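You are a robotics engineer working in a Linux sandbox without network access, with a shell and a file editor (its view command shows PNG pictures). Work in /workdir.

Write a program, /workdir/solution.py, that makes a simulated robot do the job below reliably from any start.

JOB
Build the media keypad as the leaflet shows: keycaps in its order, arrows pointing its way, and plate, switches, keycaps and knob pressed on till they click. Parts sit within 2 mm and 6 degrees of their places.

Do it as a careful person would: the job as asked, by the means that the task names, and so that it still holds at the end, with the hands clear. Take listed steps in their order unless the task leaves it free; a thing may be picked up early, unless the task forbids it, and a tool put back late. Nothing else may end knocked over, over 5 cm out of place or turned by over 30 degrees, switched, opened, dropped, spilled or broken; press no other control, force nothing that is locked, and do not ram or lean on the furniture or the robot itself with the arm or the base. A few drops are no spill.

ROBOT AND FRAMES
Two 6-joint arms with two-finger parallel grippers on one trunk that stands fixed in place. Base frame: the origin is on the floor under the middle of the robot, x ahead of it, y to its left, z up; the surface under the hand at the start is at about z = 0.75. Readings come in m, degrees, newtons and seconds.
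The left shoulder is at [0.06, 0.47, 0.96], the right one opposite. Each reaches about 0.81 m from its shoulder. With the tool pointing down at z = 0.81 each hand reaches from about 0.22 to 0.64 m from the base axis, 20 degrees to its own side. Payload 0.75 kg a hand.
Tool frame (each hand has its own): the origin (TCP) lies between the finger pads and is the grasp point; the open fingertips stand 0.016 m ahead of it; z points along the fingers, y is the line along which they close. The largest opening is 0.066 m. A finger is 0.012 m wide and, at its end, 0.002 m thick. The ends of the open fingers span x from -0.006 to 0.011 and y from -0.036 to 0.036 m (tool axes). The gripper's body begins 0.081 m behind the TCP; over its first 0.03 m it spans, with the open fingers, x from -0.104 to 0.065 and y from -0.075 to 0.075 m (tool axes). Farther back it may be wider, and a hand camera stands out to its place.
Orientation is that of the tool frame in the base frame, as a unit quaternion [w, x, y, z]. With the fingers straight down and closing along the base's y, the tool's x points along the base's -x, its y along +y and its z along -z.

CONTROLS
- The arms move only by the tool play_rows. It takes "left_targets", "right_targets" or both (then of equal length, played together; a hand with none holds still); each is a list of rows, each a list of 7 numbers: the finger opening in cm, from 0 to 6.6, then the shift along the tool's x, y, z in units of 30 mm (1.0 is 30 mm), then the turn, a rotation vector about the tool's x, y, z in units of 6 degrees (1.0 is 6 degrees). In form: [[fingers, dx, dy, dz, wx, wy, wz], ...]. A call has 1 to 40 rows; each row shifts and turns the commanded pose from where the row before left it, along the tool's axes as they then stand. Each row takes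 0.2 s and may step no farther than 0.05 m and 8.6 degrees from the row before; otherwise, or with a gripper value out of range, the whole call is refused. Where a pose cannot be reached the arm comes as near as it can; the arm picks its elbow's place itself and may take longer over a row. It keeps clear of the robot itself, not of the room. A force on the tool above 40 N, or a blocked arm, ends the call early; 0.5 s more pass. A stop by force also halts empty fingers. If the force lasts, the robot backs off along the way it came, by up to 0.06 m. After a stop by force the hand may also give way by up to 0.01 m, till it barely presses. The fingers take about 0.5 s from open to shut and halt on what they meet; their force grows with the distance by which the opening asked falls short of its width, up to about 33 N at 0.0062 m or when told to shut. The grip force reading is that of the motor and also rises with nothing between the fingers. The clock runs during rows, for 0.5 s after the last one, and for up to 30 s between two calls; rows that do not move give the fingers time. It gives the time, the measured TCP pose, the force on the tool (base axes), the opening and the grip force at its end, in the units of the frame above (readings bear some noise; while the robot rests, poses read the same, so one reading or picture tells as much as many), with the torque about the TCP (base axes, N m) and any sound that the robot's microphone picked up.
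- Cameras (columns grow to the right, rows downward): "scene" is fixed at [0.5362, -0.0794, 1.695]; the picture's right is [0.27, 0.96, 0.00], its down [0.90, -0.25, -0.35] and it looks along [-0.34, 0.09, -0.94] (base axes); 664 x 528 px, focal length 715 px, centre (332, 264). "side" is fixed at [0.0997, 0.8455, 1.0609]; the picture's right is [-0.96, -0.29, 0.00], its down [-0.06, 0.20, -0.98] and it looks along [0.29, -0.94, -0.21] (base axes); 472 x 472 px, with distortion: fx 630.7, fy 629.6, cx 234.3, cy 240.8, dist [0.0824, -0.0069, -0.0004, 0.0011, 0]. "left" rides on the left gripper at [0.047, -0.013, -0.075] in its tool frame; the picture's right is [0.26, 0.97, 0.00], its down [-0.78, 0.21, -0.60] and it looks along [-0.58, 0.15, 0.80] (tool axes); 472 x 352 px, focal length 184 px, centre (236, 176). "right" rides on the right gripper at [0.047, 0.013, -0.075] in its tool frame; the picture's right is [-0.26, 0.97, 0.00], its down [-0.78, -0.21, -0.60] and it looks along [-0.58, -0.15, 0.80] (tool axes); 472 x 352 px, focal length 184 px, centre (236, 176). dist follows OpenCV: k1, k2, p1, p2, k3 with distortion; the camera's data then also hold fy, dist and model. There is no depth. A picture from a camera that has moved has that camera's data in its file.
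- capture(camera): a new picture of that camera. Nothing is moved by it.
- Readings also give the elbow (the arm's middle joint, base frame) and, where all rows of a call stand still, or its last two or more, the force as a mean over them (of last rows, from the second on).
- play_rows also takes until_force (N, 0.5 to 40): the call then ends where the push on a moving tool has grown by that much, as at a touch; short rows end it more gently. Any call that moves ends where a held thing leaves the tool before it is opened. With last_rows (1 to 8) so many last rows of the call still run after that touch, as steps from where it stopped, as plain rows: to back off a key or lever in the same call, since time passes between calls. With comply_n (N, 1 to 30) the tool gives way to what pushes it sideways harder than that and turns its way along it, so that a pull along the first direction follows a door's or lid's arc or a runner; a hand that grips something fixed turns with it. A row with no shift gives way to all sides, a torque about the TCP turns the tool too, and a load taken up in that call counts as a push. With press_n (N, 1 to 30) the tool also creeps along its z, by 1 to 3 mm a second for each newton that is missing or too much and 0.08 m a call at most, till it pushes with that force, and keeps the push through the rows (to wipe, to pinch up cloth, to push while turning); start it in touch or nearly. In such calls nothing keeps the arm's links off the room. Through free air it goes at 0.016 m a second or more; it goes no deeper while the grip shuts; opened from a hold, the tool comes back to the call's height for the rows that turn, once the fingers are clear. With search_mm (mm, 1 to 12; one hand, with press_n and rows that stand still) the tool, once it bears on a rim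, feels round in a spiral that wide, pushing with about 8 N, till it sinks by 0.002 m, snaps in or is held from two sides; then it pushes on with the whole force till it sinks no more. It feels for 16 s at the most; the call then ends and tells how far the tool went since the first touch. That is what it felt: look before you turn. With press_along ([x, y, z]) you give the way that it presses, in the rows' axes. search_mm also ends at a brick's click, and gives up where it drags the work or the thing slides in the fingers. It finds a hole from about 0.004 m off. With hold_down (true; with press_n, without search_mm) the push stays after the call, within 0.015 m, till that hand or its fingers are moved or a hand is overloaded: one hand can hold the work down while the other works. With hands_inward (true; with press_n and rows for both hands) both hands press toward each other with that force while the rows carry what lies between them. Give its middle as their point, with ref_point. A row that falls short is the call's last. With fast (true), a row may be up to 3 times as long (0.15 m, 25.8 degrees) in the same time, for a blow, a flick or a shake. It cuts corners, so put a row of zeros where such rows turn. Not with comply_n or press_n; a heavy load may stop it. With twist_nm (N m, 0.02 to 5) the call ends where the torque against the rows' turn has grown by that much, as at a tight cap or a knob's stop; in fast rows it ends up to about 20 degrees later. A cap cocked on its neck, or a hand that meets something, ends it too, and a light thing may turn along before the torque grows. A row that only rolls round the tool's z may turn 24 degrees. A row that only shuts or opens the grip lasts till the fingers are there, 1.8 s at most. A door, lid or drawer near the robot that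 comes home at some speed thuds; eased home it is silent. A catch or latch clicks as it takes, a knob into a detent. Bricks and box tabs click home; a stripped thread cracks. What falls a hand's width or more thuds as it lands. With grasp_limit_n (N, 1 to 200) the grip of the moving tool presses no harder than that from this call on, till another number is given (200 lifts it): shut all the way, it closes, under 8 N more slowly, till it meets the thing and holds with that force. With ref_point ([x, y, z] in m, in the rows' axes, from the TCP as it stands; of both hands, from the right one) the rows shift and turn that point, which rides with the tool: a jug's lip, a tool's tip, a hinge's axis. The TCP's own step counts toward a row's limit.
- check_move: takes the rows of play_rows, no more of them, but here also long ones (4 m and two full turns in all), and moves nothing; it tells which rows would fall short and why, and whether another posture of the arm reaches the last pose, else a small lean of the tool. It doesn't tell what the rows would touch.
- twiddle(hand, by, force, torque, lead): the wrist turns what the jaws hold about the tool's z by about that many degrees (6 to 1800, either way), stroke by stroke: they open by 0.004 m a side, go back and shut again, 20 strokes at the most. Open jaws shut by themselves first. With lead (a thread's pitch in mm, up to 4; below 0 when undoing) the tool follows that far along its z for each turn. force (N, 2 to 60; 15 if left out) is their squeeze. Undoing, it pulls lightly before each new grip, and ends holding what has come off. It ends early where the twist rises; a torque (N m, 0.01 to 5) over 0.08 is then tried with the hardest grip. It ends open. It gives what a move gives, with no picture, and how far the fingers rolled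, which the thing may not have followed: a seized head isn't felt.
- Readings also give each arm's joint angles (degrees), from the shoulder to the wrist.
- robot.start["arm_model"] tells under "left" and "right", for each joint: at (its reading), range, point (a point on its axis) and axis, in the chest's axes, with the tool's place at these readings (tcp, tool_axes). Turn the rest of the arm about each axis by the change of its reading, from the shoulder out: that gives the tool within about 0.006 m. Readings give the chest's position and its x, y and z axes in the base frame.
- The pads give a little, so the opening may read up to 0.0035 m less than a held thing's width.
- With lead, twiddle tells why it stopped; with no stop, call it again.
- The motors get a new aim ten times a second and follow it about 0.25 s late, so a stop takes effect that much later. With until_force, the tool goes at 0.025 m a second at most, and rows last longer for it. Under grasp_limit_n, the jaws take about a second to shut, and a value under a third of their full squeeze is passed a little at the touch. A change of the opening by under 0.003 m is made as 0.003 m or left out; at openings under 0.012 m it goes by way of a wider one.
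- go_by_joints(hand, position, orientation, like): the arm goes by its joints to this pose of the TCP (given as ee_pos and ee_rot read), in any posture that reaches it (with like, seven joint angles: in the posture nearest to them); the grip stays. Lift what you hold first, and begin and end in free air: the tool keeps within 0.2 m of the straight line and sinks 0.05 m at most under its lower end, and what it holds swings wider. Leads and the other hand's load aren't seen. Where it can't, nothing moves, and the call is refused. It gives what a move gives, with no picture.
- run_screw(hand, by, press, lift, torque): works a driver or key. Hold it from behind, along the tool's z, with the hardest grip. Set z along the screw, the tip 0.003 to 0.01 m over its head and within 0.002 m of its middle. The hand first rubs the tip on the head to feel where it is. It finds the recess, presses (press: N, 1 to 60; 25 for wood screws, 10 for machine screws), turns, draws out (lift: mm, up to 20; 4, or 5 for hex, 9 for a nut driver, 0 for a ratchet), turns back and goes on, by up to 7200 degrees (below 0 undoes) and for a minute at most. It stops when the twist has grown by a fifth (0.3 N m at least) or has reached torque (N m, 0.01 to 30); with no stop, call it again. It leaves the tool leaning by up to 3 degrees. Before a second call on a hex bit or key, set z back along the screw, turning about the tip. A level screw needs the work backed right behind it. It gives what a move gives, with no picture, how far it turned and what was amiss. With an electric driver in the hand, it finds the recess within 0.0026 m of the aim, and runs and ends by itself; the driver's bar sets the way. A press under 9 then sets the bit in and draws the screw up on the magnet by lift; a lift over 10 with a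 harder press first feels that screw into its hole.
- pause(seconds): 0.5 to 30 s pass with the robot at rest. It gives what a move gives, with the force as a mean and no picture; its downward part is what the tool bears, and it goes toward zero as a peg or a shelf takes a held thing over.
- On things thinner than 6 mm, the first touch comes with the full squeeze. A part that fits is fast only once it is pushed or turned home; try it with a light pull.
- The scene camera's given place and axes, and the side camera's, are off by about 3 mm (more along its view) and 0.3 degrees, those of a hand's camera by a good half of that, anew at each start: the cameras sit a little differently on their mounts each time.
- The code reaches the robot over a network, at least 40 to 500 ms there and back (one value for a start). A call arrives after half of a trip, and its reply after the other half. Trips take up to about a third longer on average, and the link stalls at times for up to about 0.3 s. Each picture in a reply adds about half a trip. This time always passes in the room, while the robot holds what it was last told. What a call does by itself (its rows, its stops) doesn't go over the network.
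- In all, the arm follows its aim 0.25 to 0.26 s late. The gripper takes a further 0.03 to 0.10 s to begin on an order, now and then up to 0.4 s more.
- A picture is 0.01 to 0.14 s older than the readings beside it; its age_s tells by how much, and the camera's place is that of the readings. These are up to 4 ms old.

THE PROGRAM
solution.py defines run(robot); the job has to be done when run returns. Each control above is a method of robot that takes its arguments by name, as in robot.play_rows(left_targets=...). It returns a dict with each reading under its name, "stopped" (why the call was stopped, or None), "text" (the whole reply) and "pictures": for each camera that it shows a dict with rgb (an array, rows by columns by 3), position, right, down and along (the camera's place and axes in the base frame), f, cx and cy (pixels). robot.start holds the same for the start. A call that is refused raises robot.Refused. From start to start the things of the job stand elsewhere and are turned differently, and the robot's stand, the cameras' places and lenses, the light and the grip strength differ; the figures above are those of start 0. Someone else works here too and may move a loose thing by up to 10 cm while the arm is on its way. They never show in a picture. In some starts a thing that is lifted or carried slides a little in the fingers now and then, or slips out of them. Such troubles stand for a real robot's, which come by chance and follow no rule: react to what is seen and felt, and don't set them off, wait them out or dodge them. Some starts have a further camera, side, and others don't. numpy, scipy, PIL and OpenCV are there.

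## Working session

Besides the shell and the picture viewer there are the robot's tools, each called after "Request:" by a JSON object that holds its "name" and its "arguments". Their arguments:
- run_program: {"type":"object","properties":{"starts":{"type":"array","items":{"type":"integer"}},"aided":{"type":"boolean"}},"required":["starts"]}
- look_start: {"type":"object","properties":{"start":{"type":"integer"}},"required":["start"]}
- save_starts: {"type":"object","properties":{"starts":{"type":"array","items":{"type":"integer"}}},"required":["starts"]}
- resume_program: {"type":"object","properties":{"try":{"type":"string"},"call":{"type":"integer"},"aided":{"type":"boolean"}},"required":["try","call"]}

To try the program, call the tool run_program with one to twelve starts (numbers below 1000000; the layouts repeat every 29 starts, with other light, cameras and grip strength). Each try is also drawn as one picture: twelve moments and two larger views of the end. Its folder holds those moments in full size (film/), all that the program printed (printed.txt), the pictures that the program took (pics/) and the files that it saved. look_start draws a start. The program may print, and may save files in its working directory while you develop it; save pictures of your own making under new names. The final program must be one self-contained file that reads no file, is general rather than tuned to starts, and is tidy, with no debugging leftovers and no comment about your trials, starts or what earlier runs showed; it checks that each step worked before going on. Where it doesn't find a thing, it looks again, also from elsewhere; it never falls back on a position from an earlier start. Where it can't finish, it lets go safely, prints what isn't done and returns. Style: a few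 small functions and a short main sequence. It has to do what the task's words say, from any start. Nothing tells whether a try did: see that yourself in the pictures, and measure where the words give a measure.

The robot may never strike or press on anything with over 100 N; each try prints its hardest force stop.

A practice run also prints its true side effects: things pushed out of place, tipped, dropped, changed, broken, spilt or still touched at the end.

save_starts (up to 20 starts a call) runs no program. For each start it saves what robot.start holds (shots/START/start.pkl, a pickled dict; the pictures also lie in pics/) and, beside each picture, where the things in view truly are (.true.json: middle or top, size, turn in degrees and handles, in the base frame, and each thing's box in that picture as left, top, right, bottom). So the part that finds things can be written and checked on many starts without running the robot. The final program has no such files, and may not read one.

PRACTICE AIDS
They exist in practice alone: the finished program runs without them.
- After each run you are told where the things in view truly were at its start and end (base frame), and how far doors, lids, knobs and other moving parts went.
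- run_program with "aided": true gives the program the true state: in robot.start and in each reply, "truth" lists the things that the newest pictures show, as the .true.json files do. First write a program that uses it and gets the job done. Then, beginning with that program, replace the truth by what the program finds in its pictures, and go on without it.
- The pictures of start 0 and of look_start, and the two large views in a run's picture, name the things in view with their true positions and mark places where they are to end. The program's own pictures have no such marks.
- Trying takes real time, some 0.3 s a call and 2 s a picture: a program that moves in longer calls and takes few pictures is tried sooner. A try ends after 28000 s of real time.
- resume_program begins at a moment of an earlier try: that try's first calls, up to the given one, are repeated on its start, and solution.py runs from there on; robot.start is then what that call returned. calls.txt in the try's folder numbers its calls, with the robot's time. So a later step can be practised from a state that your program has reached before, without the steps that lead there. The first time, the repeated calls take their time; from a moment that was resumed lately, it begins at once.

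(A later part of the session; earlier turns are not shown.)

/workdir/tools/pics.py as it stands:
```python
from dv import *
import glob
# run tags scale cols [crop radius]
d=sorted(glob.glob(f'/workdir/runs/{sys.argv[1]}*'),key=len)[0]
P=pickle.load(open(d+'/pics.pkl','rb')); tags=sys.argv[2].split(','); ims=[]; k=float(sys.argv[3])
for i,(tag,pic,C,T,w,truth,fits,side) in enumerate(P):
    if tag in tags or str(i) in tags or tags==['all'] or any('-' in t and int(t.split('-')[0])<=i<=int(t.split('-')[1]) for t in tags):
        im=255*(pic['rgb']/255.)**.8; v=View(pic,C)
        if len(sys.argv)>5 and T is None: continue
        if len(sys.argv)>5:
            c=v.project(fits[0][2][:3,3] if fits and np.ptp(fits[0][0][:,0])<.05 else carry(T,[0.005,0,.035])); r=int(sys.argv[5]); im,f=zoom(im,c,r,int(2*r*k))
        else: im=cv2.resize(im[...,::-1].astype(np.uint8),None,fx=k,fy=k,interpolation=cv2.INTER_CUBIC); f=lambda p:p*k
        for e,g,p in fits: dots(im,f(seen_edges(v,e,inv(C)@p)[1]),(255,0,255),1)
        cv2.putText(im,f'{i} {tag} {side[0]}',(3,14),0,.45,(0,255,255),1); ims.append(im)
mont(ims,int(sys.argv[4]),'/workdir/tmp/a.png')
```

```bash
cd /workdir; tail -60 runs/066_start401/out.txt | cut -c1-260
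```

```text
 > fit_plate #113 t187 
  > back_on_stands #113 t187  plate
   > take_big #113 t187  plate
    > choose_big_grasp #113 t187  plate True 0
    < choose_big_grasp 0.503 0 [69.7 -3.5 17.0 127.3 127.3 -0.0] 20.300 [0.1 0.  0. ]
    > choose_big_grasp #113 t187  plate False 0
    < choose_big_grasp 0.547 0 [3.5 0.0 16.3 0.0 180.0 0.0] 46 [0. 0. 0.]
    > measure_big #113 t187  plate
     measure_big pic11 q0.70 [-0.1 -0.0 -0.2 -0.2 0.1 0.1]
     measure_big pic11 q0.40 [0.3 0.1 -0.4 0.2 0.2 0.1]
    settle 2 [-0.1 -0.2 -0.5 -0.1 -0.1 -0.1]
    slide [0.7 0.0 -0.5 -0.1 0.0 -0.1] F [-9.2  5.   3.3]
    width 0.0201
   < take_big [400.6 260.1 769.0 -0.0 -0.0 -91.9]
   > lay_down #125 t204  plate
    measure_held_big pic12 q0.60 [0.1 -0.9 0.2 -0.6 -0.1 0.6]
    > lower #129 t211 left 6
     settle 1 [-0.3 0.2 -0.2 -0.2 0.0 -0.3]
     slide [0.4 -0.2 -0.4 0.2 -0.1 -0.1] F [-5.7  5.2  2.4]
     slide [0.0 0.3 -1.3 0.1 -0.2 -0.2] F [ 0.6 -1.4  6.7]
    < lower 0.272
  > measure_big #134 t219  circuit board
   measure_big pic13 q0.46 [0.8 -0.1 1.0 0.1 -0.1 0.2]
   measure_big pic13 q0.36 [-0.9 0.1 0.5 0.0 -0.2 0.2]
  > put_on_pins #137 t222  plate circuit board 3.500
   > take_big #137 t222  plate circuit board
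    > choose_big_grasp #137 t222  plate False 0
    < choose_big_grasp 0.416 0 [-3.5 0.0 16.3 -180.0 0.0 0.0] 46 [0. 0. 0.]
    > measure_big #137 t222  circuit board
     measure_big pic14 q0.47 [0.3 -0.3 0.2 0.0 -0.1 -0.0]
     measure_big pic14 q0.36 [-0.3 0.3 -0.3 0.0 -0.1 -0.0]
    > measure_big #140 t224  plate
     measure_big pic15 q0.63 [0.5 0.0 0.7 0.0 -0.1 0.4]
     measure_big pic15 q0.35 [-0.5 0.0 0.4 0.0 0.1 0.4]
    settle 2 [-0.3 -0.2 -0.8 -0.1 0.1 -0.2]
    slide [-0.3 0.7 1.8 -0.3 -0.4 0.2] F [-1.5  2.1  3.6]
    width 0.0456
   < take_big [440.4 122.5 785.0 0.0 -0.7 11.9]
   > lay_down #151 t245  plate 3.500
    measure_held_big pic16 q0.74 [-0.2 0.0 -0.1 -0.4 0.2 0.1]
    > lower #155 t255 left 3.500
     settle 3 [-0.3 0.6 -0.3 -0.4 0.2 -0.2]
     slide [0.4 1.0 -1.5 0.0 0.0 -0.2] F [-8.5  6.1  2.7]
     slide [0.6 1.2 -2.6 -0.1 0.1 -0.2] F [ 1.2 -2.1  6.9]
    < lower 1.592
   > measure_big #162 t267  plate
    measure_big pic17 q0.67 [0.9 -1.6 1.0 0.2 0.8 0.1]
    measure_big pic17 q0.47 [-0.9 1.6 -0.3 -0.1 -0.9 0.1]
  > press_on #165 t269 left 28
   settle 5 [-0.1 -0.2 -1.2 -0.0 0.1 0.1]
   slide [-0.6 -0.9 -1.8 -0.0 -0.0 0.1] F [-2.9  3.2  6.9]
   push 14 [0.1 0.1 0.0 0.0 0.0 -0.0] F [ 3.5 -3.6 12.4]
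   push 20 [0.1 0.0 0.1 0.0 -0.0 -0.0] F [ 2.2 -2.4 17.1]
   push 26 [0.1 0.0 0.1 0.0 -0.1 -0.0] F [-2.4  3.3 21. ]
   push 32 [0.2 0.1 0.2 -0.0 0.0 -0.1] F [ 5.4 -4.  29.6]
   push 38 [0.3 0.2 0.3 -0.1 -0.1 -0.0] F [ 6.5 -6.2 34.4]
   !! 179 [] stopped in row 3 (left hand): the force on the tool passed its limit at 42 N (the readings are from after the stop); the commanded pose is now the measured one [-0.4, -0.2, 0.2]
   push 0 [2.4 0.9 -3.0 -0.0 0.1 0.1] F [-0.8  0.4 -4.7]
  < press_on True
 end #184 t300 cpu 26 pics 18
```

```bash
cd /workdir; cat src/i_bench.py; cat runs/066_start401/printed.txt | tail -20 | cut -c1-400; ls runs/066_start401
```

```text
# ---------------------------------------------------------------- what lies where

@dataclass(eq=False)
class Big:
    """One of the long parts. Its frame lies in the middle of its underside."""
    name: str
    edges: np.ndarray
    blocks: list            # outlines and their heights
    width: float
    hold: float             # the height of the fingertips on it
    height: float           # at which it lies over the mat at first
    handle: tuple = None    # x, width and hold of a bit by which it can be lifted from above, however it lies
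    pose: np.ndarray = None
    home: np.ndarray = None
    lost: bool = False      # whether it may no longer lie at its pose

    @property
    def corners(self):
        return at_height(along_outline(oblong(160, self.width), 8), 0)

    def paint_in(self, view, board):
        """How likely each pixel shows the part's colour."""
        find_paints(view, board)
        green = view.shares[..., PAINTS.index("green")]
        return green if self.edges is CIRCUIT_EDGES else view.cover - green

    def painted(self, view, paint, pose):
        inside = at_height(along_outline(oblong(150, 36), 5), np.median(self.edges[:, 2]) / MM)
        return sample(paint, view.project(carry(pose, inside))).mean()

    def on_stands(self):
        return (self.home is not None and gap(self.pose[:3, 3], self.home[:3, 3]) < 20 * MM
                and abs(carry(inv(self.home) @ self.pose, self.corners)[:, 2]).max() < 4 * MM)

    def lies_at(self, places):
        ends = at_height(oblong(146, 24), 0)
        return np.linalg.norm(carry(places, ends) - carry(self.pose, ends), axis=-1).max(-1).min() < 3.7 * MM


@dataclass(eq=False)
class Thing:
    """A loose small part; its kind and pose are known once it has been looked at closely."""
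    point: np.ndarray
    paints: np.ndarray
    kind: Kind = None
    pose: np.ndarray = None

    def block(self):
        if self.pose is None:
            return shift(self.point), disc(21), 9
        corners = carry(self.pose, self.kind.corners) / MM
        return np.eye(4), cv2.convexHull(corners[:, :2].astype(np.float32))[:, 0], corners[:, 2].max()


class Bench:
    """The robot's two arms, and what it knows of the things before it."""

    def __init__(self, robot):
        self.robot = robot
        self.arms = self.left, self.right = Arm(robot, "left"), Arm(robot, "right")
        self.plate = Big("plate", PLATE_EDGES, [(oblong(160, 46), 5)], 46, 0.3, 8, (69.7, 20.3, 1))
        self.circuit = Big("circuit board", CIRCUIT_EDGES, [(oblong(154, 40), 1.6), (disc(16, KNOB_X), 20)], 40, -3.5, 8,
                           (KNOB_X, 12, 2.6))
        self.keypad = Big("case", CASE_EDGES, [(oblong(160, 46), 14), (oblong(66, 34), 19), (oblong(150, 4), 25)], 46, 4, 0)
        self.big, self.loose = [self.plate, self.circuit, self.keypad], []
        self.wary, self.tips = False, 0     # whether a part may have fallen on the keypad, and how often that was tilted

    def relief(self, without=None, fixed_only=False):
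        blocks = [(self.board, oblong(590, 210), 0), (self.board, RACK, 6.2),
                  (np.eye(4), oblong(354, 2000), 850),                          # the robot's stand
                  (self.leaflet, oblong(1200, 300, 0, 178), 25),                # tools beside the leaflet
                  (self.leaflet, oblong(320, 300, -460, -60), 40)]              # the dish
        blocks += [(self.board, stand, 8) for stand in STANDS]
        blocks += [(part.pose, *block) for part in self.big if part is not without for block in part.blocks]
        blocks += [thing.block() for thing in self.loose if thing is not without and not fixed_only]
        return Relief(self.board, self.leaflet, blocks)

    def over_rack(self, point):
        return bool((abs(carry(inv(self.board), point)[:2] / MM - RACK.mean(0)) < np.ptp(RACK, axis=0) / 2 + 3).all())

    def sort_out(self, view):
        """Keeps those paints of the view that lie over the bare mat or table, and the bright ones over the dark rack."""
        pixels = np.stack(np.meshgrid(*[np.arange(size) + 0.5 for size in view.open.shape[::-1]]), -1)
        x, y, _ = np.moveaxis(carry(inv(self.leaflet), view.hits(pixels, TABLE_Z)) / MM, -1, 0)
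        fixed, behind = self.relief(fixed_only=True), np.zeros(x.shape)
        for level in MAT_Z + np.array([2, 6, 12, 18, 24, 31, 38]) * MM:
            points = view.hits(pixels, level)
            top = fixed.tops(points, [2])[0]
            behind = np.maximum(behind, (top - MAT_Z) * (top > level) * (points[..., 0] > 0.185))
        low = (x > -295) & (x < 358) & (y > -265) & (y < np.where(abs(x) < 216, -1, 25)) & (behind < 7 * MM)
        bare = low & (behind == 0)
        find_paints(view, self.board)
        view.shares[..., :-1] *= low[..., None]
        view.shares[~bare, -3:-1] = view.shares[~bare, -3:-1] ** 3 * [1, 0]
        view.cover = np.clip(2.5 * np.where(bare, view.cover, view.shares[..., :-1].sum(2)) - 1.25, 0, 1)
        return view

    def note_loose(self, view, near=None, steepest=42 * DEG):
        """Brings the list of loose parts up to date with this view. Around `near` it adds none that may be mere glare."""
        steep = lambda point: unit(view.pose[:3, 3] - point)[2] > np.cos(steepest)
        patch = np.mgrid[-4:5:2, -4:5:2, 0:1].reshape(3, -1).T * MM
        self.sort_out(view)
        self.loose = [thing for thing in self.loose
                      if not (steep(thing.point) and paints_at(view, thing.point + patch)[-1] > 0.9)]
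        frame = self.board @ shift([20 * MM, 0, 5 * MM])
        cover, grid = top_view(view, view.cover, frame, (0.36, 0.17), 1.5 * MM)
        cover = cv2.GaussianBlur(cover, (0, 0), 3)
        cover -= np.maximum(*[cv2.morphologyEx(cover, cv2.MORPH_OPEN, np.ones(line)) for line in ((1, 41), (41, 1))])
        for peak in sorted(peaks(cover, 4, 0.23), key=lambda peak: -cover[peak]):
            point = carry(frame, [*grid[peak], 0])
            paints = paints_at(view, point + patch)
            point = view.hits(view.project(point), floor_under(self.board, point) + 6 * MM)
            wanted = near is None or gap(point, near) < 50 * MM and paints[PAINTS.index("white")] < 0.8 * paints[:-1].sum()
            if wanted and steep(point) and all(gap(point, thing.point) > 13 * MM for thing in self.loose):
                self.loose.append(Thing(point, paints))
        return view

    def spot_big(self, view, part):
        """The two likeliest poses of a long part in a picture from afar; a lost one may lean."""
        paint = part.paint_in(view, self.board)
        homes = [other.home for other in self.big if other is not part and other.pose is not None and not other.lost and other.on_stands()]

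        def worth(fit):
            pose, quality = fit
            own = part.home is not None and gap(pose[:3, 3], part.home[:3, 3]) < 12 * MM
            taken = any(gap(pose[:3, 3], home[:3, 3]) < 40 * MM for home in homes)
            outside = max(0, off_board(self.board, pose[:3, 3]) + 15) / 100
            return quality + 0.3 * part.painted(view, paint, pose) + 0.15 * own - 0.3 * taken - 0.15 * self.over_rack(pose[:3, 3]) - outside

        rolls, give = ((-40, -22, 0, 22, 40), 5) if part.lost else ((0,), 0.1)
        guesses = [guess for roll in rolls for guess in spot_long_part(view, paint, self.board, part.edges, part.height, roll * DEG)]
        fits = [refine([view], part.edges, guess, (2, 2, 0.1, give, give, 1.5), (3, 2, 1.5)) for guess in guesses]
        best, *others = [pose for pose, _ in sorted(fits, key=worth, reverse=True)]
        return best, max(others, key=lambda pose: gap(pose[:3, 3], best[:3, 3]) > 15 * MM or abs(pose[:3, 0] @ best[:3, 0]) < 0.95)

    def scene(self):
        return View(self.robot.capture(camera="scene")["pictures"]["scene"])

    def park(self, *arms):
        for arm in arms:
            drawn_in, parked = parking(arm)
            if not np.allclose(arm.joints, parked, atol=4 * DEG):
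                travel(arm, arm.true_pose(drawn_in), self.relief())
                arm.swing(parked)

    def use(self, arm):
        """Takes the other arm out of this one's way, and this one back from its side."""
        self.park(self.left if arm is self.right else self.right)
        drawn_in, parked = parking(arm)
        if np.allclose(arm.joints, parked, atol=4 * DEG):
            arm.swing(drawn_in)
        return arm

    def survey(self):
        self.park(*self.arms)
        self.loose = []
        return self.note_loose(self.scene(), steepest=70 * DEG)

    def get_ready(self):
        """Finds the board and the things on it, and calibrates both arms against them."""
        for arm in self.arms:
            for joints in parking(arm):
                arm.swing(joints)
        view = self.scene()
        self.board, quality = find_board(view)
        if quality < 0.25:
            raise Trouble("the project board is not to be seen")
        self.leaflet = find_leaflet(view, self.board)
        self.plate.home, self.circuit.home = self.board @ shift(np.array([[-195, -45, 8], [-195, 45, 8]]) * MM)
        for part in self.big:
            part.pose, _ = self.spot_big(view, part)
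        self.note_loose(view, steepest=70 * DEG)
        for arm in (self.right, self.left):
            calibrate(self.use(arm), self.board, [(part.edges, part.pose) for part in self.big])


#95 dropped plate
PLATE OK 0
end #184
calls.txt
ck113.pkl
ck50.pkl
ck77.pkl
film
film.png
out.txt
pics
pics.pkl
printed.txt
solution.py
```

```bash
cd /workdir; cut -c1-200 runs/066_start59/out.txt | grep -v "settle\|slide" | tail -230
```

```text
    > measure_big #85 t137  circuit board
     measure_big pic6 q0.72 [-0.1 0.4 -0.6 -0.0 -0.0 0.1]
     measure_big pic6 q0.49 [-0.7 -0.3 -0.4 -0.0 -0.9 0.3]
    width 0.0107
   < take_big [388.7 237.9 769.0 0.0 0.0 -88.6]
   > lay_down #96 t153  circuit board
    measure_held_big pic7 q0.61 [-0.1 -0.8 -0.2 0.1 -0.4 -0.3]
    > lower #100 t158 left 6
    < lower 0.097
  > put_on_pins #110 t176  circuit board case 5.800
   > take_big #110 t176  circuit board case
    > choose_big_grasp #110 t176  circuit board False 0
    < choose_big_grasp 0.237 1 [3.5 0.0 12.5 0.0 180.0 0.0] 40 [ 0.  0. -0.]
    > measure_big #110 t176  case
     measure_big pic8 q0.89 [0.0 -0.0 0.2 0.0 0.0 0.0]
     measure_big pic8 q0.89 [-0.0 0.0 0.2 -0.0 -0.0 0.0]
    > measure_big #113 t183  circuit board
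     measure_big pic9 q0.76 [-0.7 -1.2 -0.3 -0.0 0.0 -0.3]
     measure_big pic9 q0.58 [-5.7 1.2 -0.6 -0.0 -0.0 -0.3]
    width 0.0387
   < take_big [303.3 69.1 780.6 -0.0 -0.1 32.4]
   > lay_down #124 t200  circuit board 5.800
    measure_held_big pic10 q0.52 [-0.3 -0.1 -2.9 -0.7 0.9 -0.1]
    > lower #128 t206 left 5.800
    < lower 1.181
   > measure_big #138 t223  circuit board
    measure_big pic11 q0.68 [0.1 -0.2 -0.5 -0.0 -0.2 0.1]
    measure_big pic11 q0.47 [0.1 -0.2 1.5 -0.1 -1.0 0.2]
 > fit_plate #141 t226 
  > back_on_stands #141 t226  plate
  > measure_big #141 t226  circuit board
   measure_big pic12 q0.66 [0.0 -0.1 0.1 0.0 0.0 0.0]
   measure_big pic12 q0.44 [0.1 0.2 1.4 -0.0 -1.0 0.4]
  > put_on_pins #144 t228  plate circuit board 3.500
   > take_big #144 t228  plate circuit board
    > choose_big_grasp #144 t228  plate False 0
    < choose_big_grasp 0.680 0 [3.5 0.0 16.3 0.0 180.0 0.0] 46 [0. 0. 0.]
    > measure_big #144 t228  circuit board
     measure_big pic13 q0.67 [-0.1 -0.0 0.0 0.0 0.0 -0.0]
     measure_big pic13 q0.45 [0.3 0.2 1.5 -0.1 -0.9 0.4]
    > measure_big #147 t230  plate
     measure_big pic14 q0.76 [-0.5 0.1 0.1 -0.1 -0.0 0.1]
     measure_big pic14 q0.48 [0.5 -0.1 -0.2 0.0 0.1 0.1]
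    width 0.0455
   < take_big [303.5 68.8 782.5 0.0 -0.2 32.6]
   > lay_down #157 t247  plate 3.500
    DROPPED plate
    TROUBLE dropped plate
 > recover #159 t252 
  > free_hands #159 t252 
  > find_big #162 t256  plate
   > survey #162 t256 
   < survey 
  > survey #176 t287 
  < survey 
 > fit_plate #180 t296 
  > back_on_stands #180 t296  plate
   > take_big #180 t296  plate
    > choose_big_grasp #180 t296  plate True 0
    < choose_big_grasp 1.833 0 [69.7 -0.7 17.4 122.0 122.0 -10.7] 20.300 [0.1 0.  0. ]
    > choose_big_grasp #180 t296  plate False 0
    < choose_big_grasp 99.904 1 [-3.5 0.0 16.3 -180.0 0.0 0.0] 46 [0. 0. 0.]
    > measure_big #180 t296  plate
     measure_big pic19 q0.33 [-0.3 1.3 3.0 -0.4 -0.1 0.0]
     measure_big pic19 q0.33 [-0.8 -1.4 3.2 0.4 0.1 0.0]
    width 0.0
    TROUBLE the plate is not in the left hand as it should be
 > recover #195 t320 
  > free_hands #195 t320 
  > find_big #198 t324  plate
   > survey #198 t324 
   < survey 
  > survey #209 t350 
  < survey 
 > fit_plate #213 t360 
  > back_on_stands #213 t360  plate
   > take_big #213 t360  plate
    > choose_big_grasp #213 t360  plate True 0
    < choose_big_grasp 7.905 0 [69.7 8.8 14.8 116.4 -116.4 20.5] 20.300 [0.1 0.  0. ]
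    > choose_big_grasp #213 t360  plate False 0
    < choose_big_grasp 99.597 1 [-3.5 0.0 16.3 -180.0 0.0 0.0] 46 [0. 0. 0.]
    > measure_big #213 t360  plate
     measure_big pic23 q0.35 [0.1 3.2 0.1 -0.1 0.1 0.0]
     measure_big pic23 q0.29 [-0.1 -3.2 0.2 0.0 -0.1 0.0]
    width 0.0205
   < take_big [298.7 235.7 769.0 0.0 0.0 -88.6]
   > lay_down #224 t378  plate
    measure_held_big pic24 q0.51 [0.1 1.8 -1.0 -0.0 0.9 1.0]
    > lower #228 t385 left 6
    < lower 4.258
    measure_held_big pic25 q0.49 [-0.3 0.5 0.9 -0.3 0.3 -0.9]
    > lower #237 t398 left 6
    < lower 2.925
  > measure_big #248 t418  circuit board
   measure_big pic26 q0.18 [-2.8 1.2 -0.5 -0.0 0.1 -0.1]
   measure_big pic26 q0.20 [2.8 -1.2 -0.3 0.0 -0.2 -0.1]
   TROUBLE the circuit board is no longer where it was
 > recover #251 t420 
  > free_hands #251 t420 
  > find_big #253 t424  circuit board
   > survey #253 t424 
   < survey 
  > survey #264 t449 
  < survey 
 > fit_plate #268 t458 
  > back_on_stands #268 t458  plate
  > measure_big #268 t458  circuit board
   measure_big pic30 q0.66 [-0.3 -0.2 -0.1 0.1 0.0 0.1]
   measure_big pic30 q0.44 [-0.5 0.2 -0.1 0.1 -1.0 -0.6]
  > fit_circuit_board #272 t464 
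   > back_on_stands #272 t464  circuit board
    > take_big #272 t464  circuit board
     > choose_big_grasp #272 t464  circuit board True 0
     < choose_big_grasp 1.952 0 [52.0 6.2 17.7 122.0 -122.0 10.7] 12 [0.1 0.  0. ]
     > measure_big #272 t464  circuit board
      measure_big pic31 q0.66 [-0.5 -0.4 0.1 0.1 -0.2 0.1]
      measure_big pic31 q0.41 [-0.4 0.3 -0.1 0.1 -0.7 -0.1]
     width 0.0107
    < take_big [388.7 237.9 769.0 0.0 0.0 -88.6]
    > lay_down #282 t481  circuit board
     measure_held_big pic32 q0.69 [-0.2 0.6 0.5 -0.3 0.1 -0.3]
     > lower #286 t489 left 6
     < lower 1.697
   > put_on_pins #292 t500  circuit board case 5.800
    > take_big #292 t500  circuit board case
     > choose_big_grasp #292 t500  circuit board False 0
     < choose_big_grasp 0.236 1 [3.5 0.0 12.5 0.0 180.0 0.0] 40 [ 0.  0. -0.]
     > measure_big #292 t500  case
      measure_big pic33 q0.90 [-0.2 0.0 0.1 0.1 0.1 -0.1]
      measure_big pic33 q0.89 [0.2 -0.0 0.1 -0.0 -0.1 -0.1]
     > measure_big #295 t503  circuit board
      measure_big pic34 q0.76 [-0.5 -1.0 -0.0 0.0 -0.0 -0.1]
      measure_big pic34 q0.54 [0.5 1.0 -0.2 0.1 0.1 -0.1]
     width 0.0387
    < take_big [303.3 69.1 780.7 -0.1 -0.2 32.3]
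    > lay_down #305 t517  circuit board 5.800
     measure_held_big pic35 q0.61 [0.3 0.1 -0.3 -0.0 -0.0 -0.2]
     > lower #309 t523 left 5.800
     < lower -1.123
    > measure_big #314 t531  circuit board
     measure_big pic36 q0.66 [-0.1 0.2 -0.6 0.1 0.1 0.1]
     measure_big pic36 q0.50 [0.5 -0.1 2.0 -0.2 -1.9 0.5]
  > put_on_pins #317 t534  plate circuit board 3.500
   > take_big #317 t534  plate circuit board
    > choose_big_grasp #317 t534  plate False 0
    < choose_big_grasp 0.684 0 [3.5 0.0 16.3 0.0 180.0 0.0] 46 [0. 0. 0.]
    > measure_big #317 t534  circuit board
     measure_big pic37 q0.67 [0.0 0.9 -0.6 0.1 -0.1 0.1]
     measure_big pic37 q0.51 [0.3 -0.7 1.9 -0.1 -1.7 0.4]
    > measure_big #320 t536  plate
     measure_big pic38 q0.05 [1.4 -1.7 0.4 -0.0 -0.1 0.1]
     measure_big pic38 q0.05 [-0.1 0.5 -0.7 0.0 -0.5 0.0]
     TROUBLE the plate is no longer where it was
 > recover #323 t542 
  > free_hands #323 t542 
  > find_big #325 t545  plate
   > survey #325 t545 
   < survey 
  > survey #345 t596 
  < survey 
 > fit_plate #349 t604 
  > back_on_stands #349 t604  plate
   > take_big #349 t604  plate
    > choose_big_grasp #349 t604  plate True 0
    < choose_big_grasp 100.534 0 [69.7 -0.7 17.4 122.0 122.0 -10.7] 20.300 [0.1 0.  0. ]
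    > choose_big_grasp #349 t604  plate False 0
    < choose_big_grasp 6.430 0 [3.5 0.0 16.3 0.0 180.0 0.0] 46 [0. 0. 0.]
    > measure_big #349 t604  plate
     measure_big pic45 q0.51 [0.2 0.5 0.9 -0.4 -0.4 -0.1]
     measure_big pic45 q0.52 [-3.0 2.1 -3.6 -0.4 0.6 -0.1]
    width 0.009
    TROUBLE the plate is not in the left hand as it should be
 > recover #359 t623 
  > free_hands #359 t623 
  > find_big #362 t628  plate
   > survey #362 t628 
   < survey 
  > survey #381 t672 
  < survey 
 > fit_plate #385 t680 
  > back_on_stands #385 t680  plate
   > take_big #385 t680  plate
    > choose_big_grasp #385 t680  plate True 0
    < choose_big_grasp 102.468 0 [69.7 -6.2 16.1 -122.0 -122.0 -10.7] 20.300 [0.1 0.  0. ]
    > choose_big_grasp #385 t680  plate False 0
    < choose_big_grasp 105.922 1 [-3.5 0.0 16.3 -180.0 0.0 0.0] 46 [0. 0. 0.]
    > measure_big #385 t680  plate
     !! 387 ["left hand out of reach, approached as far as the arm can: row 26 (row 26: the arm would meet the robot's body; short by 0.007 m and 0.0 degrees)"] None [-2.6, 1.1, 2.3]
     !! refused go_by_joints it found no way there; nothing moved
     measure_big pic51 q0.56 [8.1 0.3 -1.1 0.3 -0.5 -0.1]
     measure_big pic51 q0.71 [5.0 -0.5 -1.9 -0.5 -0.4 0.2]
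     TROUBLE the plate is no longer where it was
 > recover #390 t689 
  > free_hands #390 t689 
  > find_big #392 t692  plate
   > survey #392 t692 
   < survey 
  > survey #411 t735 
  < survey 
 > fit_plate #415 t743 
  > back_on_stands #415 t743  plate
   > take_big #415 t743  plate
    > choose_big_grasp #415 t743  plate True 0
    < choose_big_grasp 103.164 0 [69.7 -6.2 16.1 -122.0 -122.0 -10.7] 20.300 [0.1 0.  0. ]
    > choose_big_grasp #415 t743  plate False 0
    < choose_big_grasp inf 0 [-26.5 0.0 16.3 0.0 180.0 0.0] 46 [0. 0. 0.]
    > measure_big #415 t743  plate
     measure_big pic57 q0.43 [-3.9 0.7 -1.4 0.1 -0.1 0.2]
     measure_big pic57 q0.53 [2.2 -0.0 0.1 -0.4 1.8 -0.4]
     TROUBLE the plate is no longer where it was
 > recover #419 t752 
  > free_hands #419 t752 
  > find_big #421 t755  plate
   > survey #421 t755 
   < survey 
  > survey #440 t804 
  < survey 
 > fit_plate #444 t811 
  > back_on_stands #444 t811  plate
   > take_big #444 t811  plate
    > choose_big_grasp #444 t811  plate True 0
    < choose_big_grasp 102.378 0 [69.7 -6.2 16.1 -122.0 -122.0 -10.7] 20.300 [0.1 0.  0. ]
    > choose_big_grasp #444 t811  plate False 0
    < choose_big_grasp 104.403 1 [-3.5 0.0 16.3 -180.0 0.0 0.0] 46 [0. 0. 0.]
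    > measure_big #444 t811  plate
     measure_big pic63 q0.50 [8.0 0.0 -0.7 0.2 -0.3 -0.3]
     measure_big pic63 q0.47 [5.0 -0.1 -0.8 -0.2 0.0 -0.3]
    width 0.0
    TROUBLE the plate is not in the left hand as it should be
 end #457 t839 cpu 174 pics 64
```

```bash
cd /workdir/tools; python3 pics.py 066_start401 14-17 1.5 2 && cp ../tmp/a.png ../tmp/b.png; python3 pics.py 066_start59 19-38 0.8 5; cd ..; head -40 runs/066_start401/out.txt | cut -c1-200; cat src/k_handle.py
```

```text
 > get_ready #0 t0 
  > calibrate #6 t14 right 
  > calibrate #30 t45 left 
 > fit_circuit_board #50 t68 
  > back_on_stands #50 t68  circuit board
  > put_on_pins #50 t68  circuit board case 5.800
   > take_big #50 t68  circuit board case
    > choose_big_grasp #50 t68  circuit board False 0
    < choose_big_grasp 0.434 0 [-3.5 0.0 12.5 -180.0 0.0 0.0] 40 [ 0.  0. -0.]
    > measure_big #50 t68  case
     measure_big pic1 q0.83 [1.1 0.4 0.5 -0.1 0.0 0.0]
     measure_big pic1 q0.83 [-1.1 -0.4 0.5 0.1 -0.0 0.0]
    > measure_big #53 t75  circuit board
     measure_big pic2 q0.63 [-1.7 0.5 -0.6 0.1 0.1 -0.0]
     measure_big pic2 q0.46 [-4.0 -0.5 -0.8 -0.0 0.0 -0.0]
    settle 1 [0.9 -0.1 -0.7 0.1 -0.0 0.3]
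    slide [-0.5 0.5 0.2 0.0 0.1 -0.3] F [0.  0.9 3.5]
    width 0.0389
   < take_big [438.8 122.7 780.7 -0.1 0.0 11.7]
   > lay_down #63 t93  circuit board 5.800
    measure_held_big pic3 q0.53 [0.4 0.0 0.7 1.1 -0.4 0.2]
    > lower #67 t103 left 5.800
     settle 3 [-0.3 0.4 0.2 0.1 0.1 -0.1]
     slide [-0.2 0.3 0.3 0.2 0.1 -0.1] F [ 1.3 -1.9  4.3]
     slide [-0.2 0.5 -1.8 0.1 0.0 -0.1] F [ 5.  -5.9  8.8]
    < lower 0.777
   > measure_big #74 t114  circuit board
    measure_big pic4 q0.44 [0.3 -0.2 0.7 -0.0 -0.3 -0.0]
    measure_big pic4 q0.34 [-1.3 0.2 1.0 0.0 0.0 -0.1]
 > fit_plate #77 t117 
  > back_on_stands #77 t117  plate
  > measure_big #77 t117  circuit board
   measure_big pic5 q0.44 [0.1 0.1 0.2 -0.0 -0.0 0.0]
   measure_big pic5 q0.36 [-1.0 -0.1 0.5 0.0 -0.2 0.0]
  > put_on_pins #80 t119  plate circuit board 3.500
   > take_big #80 t119  plate circuit board
    > choose_big_grasp #80 t119  plate False 0
    < choose_big_grasp 0.412 0 [-3.5 0.0 16.3 -180.0 0.0 0.0] 46 [0. 0. 0.]
    > measure_big #80 t119  circuit board
     measure_big pic6 q0.43 [0.2 0.0 -0.0 -0.0 -0.1 0.0]
# ---------------------------------------------------------------- looking at small parts and moving them

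def look_at(bench, arm, point, distance, earlier=()):
    """A view of the point with the fingers this far from it, from another side than the earlier views."""
    relief = bench.relief()
    yaw, lean = np.mgrid[0:360:15, -40:41:20].reshape(2, -1) * DEG
    poses = np.concatenate([pointing_down(point, yaw, lean) @ shift(np.array([x, 0, -distance]) * MM) for x in (-8, -45)])
    sights = unit((poses @ arm.true_mount())[:, :3, 3] - point)
    cost = abs(arm.joints_for(poses) - arm.joints).max(1) + 100 * ~arm.reaches(poses) + np.repeat([0, 4], len(yaw))
    cost -= relief.room(carry(raised(poses, -10), hand_points(45 * MM)))
    cost += 8 * np.maximum(0, np.arccos(sights[:, 2]) - (45 if earlier else 25) * DEG)
    for view in earlier:
        cost += 8 * np.maximum(0, 35 * DEG - np.arccos(np.clip(sights @ unit(view.pose[:3, 3] - point), -1, 1)))
    arm.grip = 45 * MM
    travel(arm, poses[np.argmin(cost)], relief)
    return arm.look()


def inspect(bench, thing):
    """Finds out what the thing is and how it lies, or strikes it from the list."""
    left, right = [gap(thing.point, arm.shoulder) for arm in bench.arms]
    arm = bench.use(bench.left if left < max(0.58, right) else bench.right)
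    floors = [bench.board] + [raised(bench.board, 6.2)] * bench.over_rack(thing.point)
    views = [bench.note_loose(look_at(bench, arm, thing.point, 50), thing.point)]
    while thing in bench.loose and len(views) < 4:
        views.append(bench.note_loose(look_at(bench, arm, thing.point, 50, views), thing.point))
        found = [reading for floor in floors for reading in readings(views, floor, thing.point, [thing.kind] if thing.kind else KINDS)]
        for kind in {kind for _, kind, _ in found if PROPPED in kind.rests}:
            found += propped_readings(views, bench.board, thing.point, kind)
        score, kind, pose = max(found, key=lambda reading: reading[0], default=(0, None, None))
        if score < 0.3:
            break
        rivals = [rival for rival, other, lie in found
                  if other is not kind or lie[:3, 2] @ pose[:3, 2] < 0.95 or abs(lie[2, 3] - pose[2, 3]) > 4 * MM]
        if len(views) == 4 or score > max(rivals, default=0) + 0.1:
            thing.kind, thing.pose, thing.point = kind, pose, centre(kind, pose)
            return
    bench.loose = [other for other in bench.loose if other is not thing]


def overviews(bench, arms):
    """Pictures of the whole table, each searched for loose parts: the scene camera's, then those of these hands."""
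    yield bench.survey()
    for arm in arms:
        for x, y in itertools.product((-230, -100, 30) if arm is bench.left else (290, 160), (-55, 55)):
            yield bench.note_loose(look_at(bench, bench.use(arm), carry(bench.board, np.array([x, y, 0]) * MM), 100))


def find(bench, kind, count=1):
    """A loose part of this kind whose pose is known. It looks on till it has seen `count` of them."""
    for _ in itertools.chain([None], overviews(bench, bench.arms)):
        for _ in range(20):
            known, unknown = [[thing for thing in bench.loose if thing.kind is wanted] for wanted in (kind, None)]
            if len(known) >= count and known[-1].pose is not None:
                return known[-1]
            if len(known) >= count:
                inspect(bench, known[-1])
            elif unknown:               # glare can hide a colour, so it may be any of them
                inspect(bench, max(unknown, key=lambda thing: resemblance(kind, thing.paints)))
    raise Missing(f"a {kind.name} is missing")


def measure_held(arm, view):
    """Brings the pose of the held small part up to date from this picture, and checks which way its mark points."""
    arm.check_hold()
    kind, guess, fits = arm.part, arm.pose @ arm.held, []
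    frame = moved_to(arm.pose, centre(kind, guess))
    for swings, spread, doubt in (([0], (1.5, 0.7, 1, 2, 4, 2), 0), ([-20, 0, 20], (3, 1, 2, 3, 6, 3), 0.05)):
        for swing, (turned, alias) in itertools.product(swings, enumerate(kind.aliases)):
            pose, quality = locate(view, kind.edges, frame @ about(Y, swing * DEG) @ inv(frame) @ guess @ alias, spread, frame)
            fits.append((quality - doubt - 0.04 * bool(turned), pose))
        score, pose = max(fits, key=lambda fit: fit[0])
        if score > 0.3:
            break
    arm.held = inv(arm.pose) @ pose


def reach_for(bench, arm, thing, grasp, width):
    """Puts the open fingers around the part; gives the part's pose as it was seen last."""
    arm.grip = width + 10 * MM
    travel(bench.use(arm), backed(thing.pose @ grasp, APPROACH), bench.relief())
    view = bench.note_loose(arm.look(), thing.point)
    pose, quality = locate(view, thing.kind.edges, thing.pose, (2.5, 2.5, 0.2, 1, 1, 3), shift(thing.point))
    if quality < 0.15 or thing not in bench.loose:
        raise Trouble(f"the {thing.kind.name} is no longer where it was")
    arm.grip, goal = width, pose @ grasp
    arm.shunned.append(goal)
    arm.slide(backed(goal, 15), 5 * MM)
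    arm.settle(backed(goal, 12), goal[:3, 2], MM)
    arm.slide(goal, 3 * MM)
    if np.linalg.norm((goal - arm.pose)[:3, 3]) > 1.2 * MM:
        arm.play([arm.aim + np.clip(arm.joints_for(goal) - arm.joints, -0.5 * DEG, 0.5 * DEG)])
    bench.loose.remove(thing)
    return pose


def pick_up(bench, arm, thing, grasp):
    kind = thing.kind
    arm.take(kind, reach_for(bench, arm, thing, grasp, opening(kind)), kind.width, kind.middle * MM * Z)
    arm.slide(raised(backed(arm.pose, 10), 20))
    measure_held(arm, arm.look())


def set_down(bench, arm):
    """Sets the held part down on a free spot, turned as far toward upright as the hand can; gives it as a loose thing."""
    kind, held, relief = arm.part, arm.held, bench.relief()
    slant = np.arctan2(held[0, 2], -held[2, 2]) / DEG
    tool = Regrasps(bench, kind, relief).best_placing(bench.arms.index(arm), slant)
    pose = grounded(kind, shift(tool[:3, 3] - centre(kind, tool @ held)) @ tool @ held, MAT_Z)
    goal = pose @ inv(held)
    travel(arm, raised(backed(goal, 12), 12), relief)
    arm.slide(backed(goal, 10))
    arm.settle(backed(goal, 6), goal[:3, 2], MM)
    arm.check_hold()
    arm.slide(backed(goal, -1), 2 * MM)
    arm.release()
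    bench.loose.append(Thing(centre(kind, pose), None, kind))
    arm.slide(backed(goal, APPROACH))
    return bench.loose[-1]


def move_into_the_open(bench, thing, arm, grasp, width):
    """Carries a hemmed-in part to a free spot as it lies."""
    pose = reach_for(bench, arm, thing, grasp, width)
    arm.set_grip(0)
    level = flat(*centre(thing.kind, pose), np.arctan2(-arm.pose[0, 1], arm.pose[1, 1]))
    width, corners = max(arm.width / MM, 9), carry(inv(level) @ pose, thing.kind.corners)
    arm.take(replace(thing.kind, width=width, middle=0, rests=(0,), corners=corners), level, width, corners.mean(0))
    arm.slide(raised(backed(arm.pose, 10), 20))
    set_down(bench, arm).kind = thing.kind


def make_room(bench, thing, worth):
    """Moves the part, or else a neighbour, into the open if that takes less effort than `worth`; tells whether it did."""
    near = sorted(bench.loose, key=lambda other: gap(other.point, thing.point))
    for other in [other for other in near if gap(other.point, thing.point) < 45 * MM]:
        if other.pose is None:
            inspect(bench, other)
        if other not in bench.loose:
            return True
        arm, grasp, cost, width = choose_any_grasp(bench, other)
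        if cost < worth:
            move_into_the_open(bench, other, arm, grasp, width)
            return True
    return False


def fetch(bench, kind, seat):
    """Gets a part of this kind upright into the left hand; gives the tool's pose that would seat it."""
    for moves in range(12):
        thing = find(bench, kind)
        arm, grasp, cost = choose_grasp(bench, thing, bench.keypad.pose @ seat, 3 * moves)
        if cost > 18 + 3 * moves and make_room(bench, thing, cost - 6):
            continue
        if cost == np.inf:
            raise Missing(f"no hand can get at the {kind.name}")
        pick_up(bench, arm, thing, grasp)
        if arm is bench.left and carry(inv(arm.held), FINGERTIP)[2] / MM > kind.hold - 3.5:
            tools = [tool for tool in seated_tools(bench, seat) if strain(arm, tool) < np.inf]
            if tools:
                return min(tools, key=lambda tool: strain(arm, tool))
        set_down(bench, arm)
    raise Trouble(f"the {kind.name} would not come upright")
```

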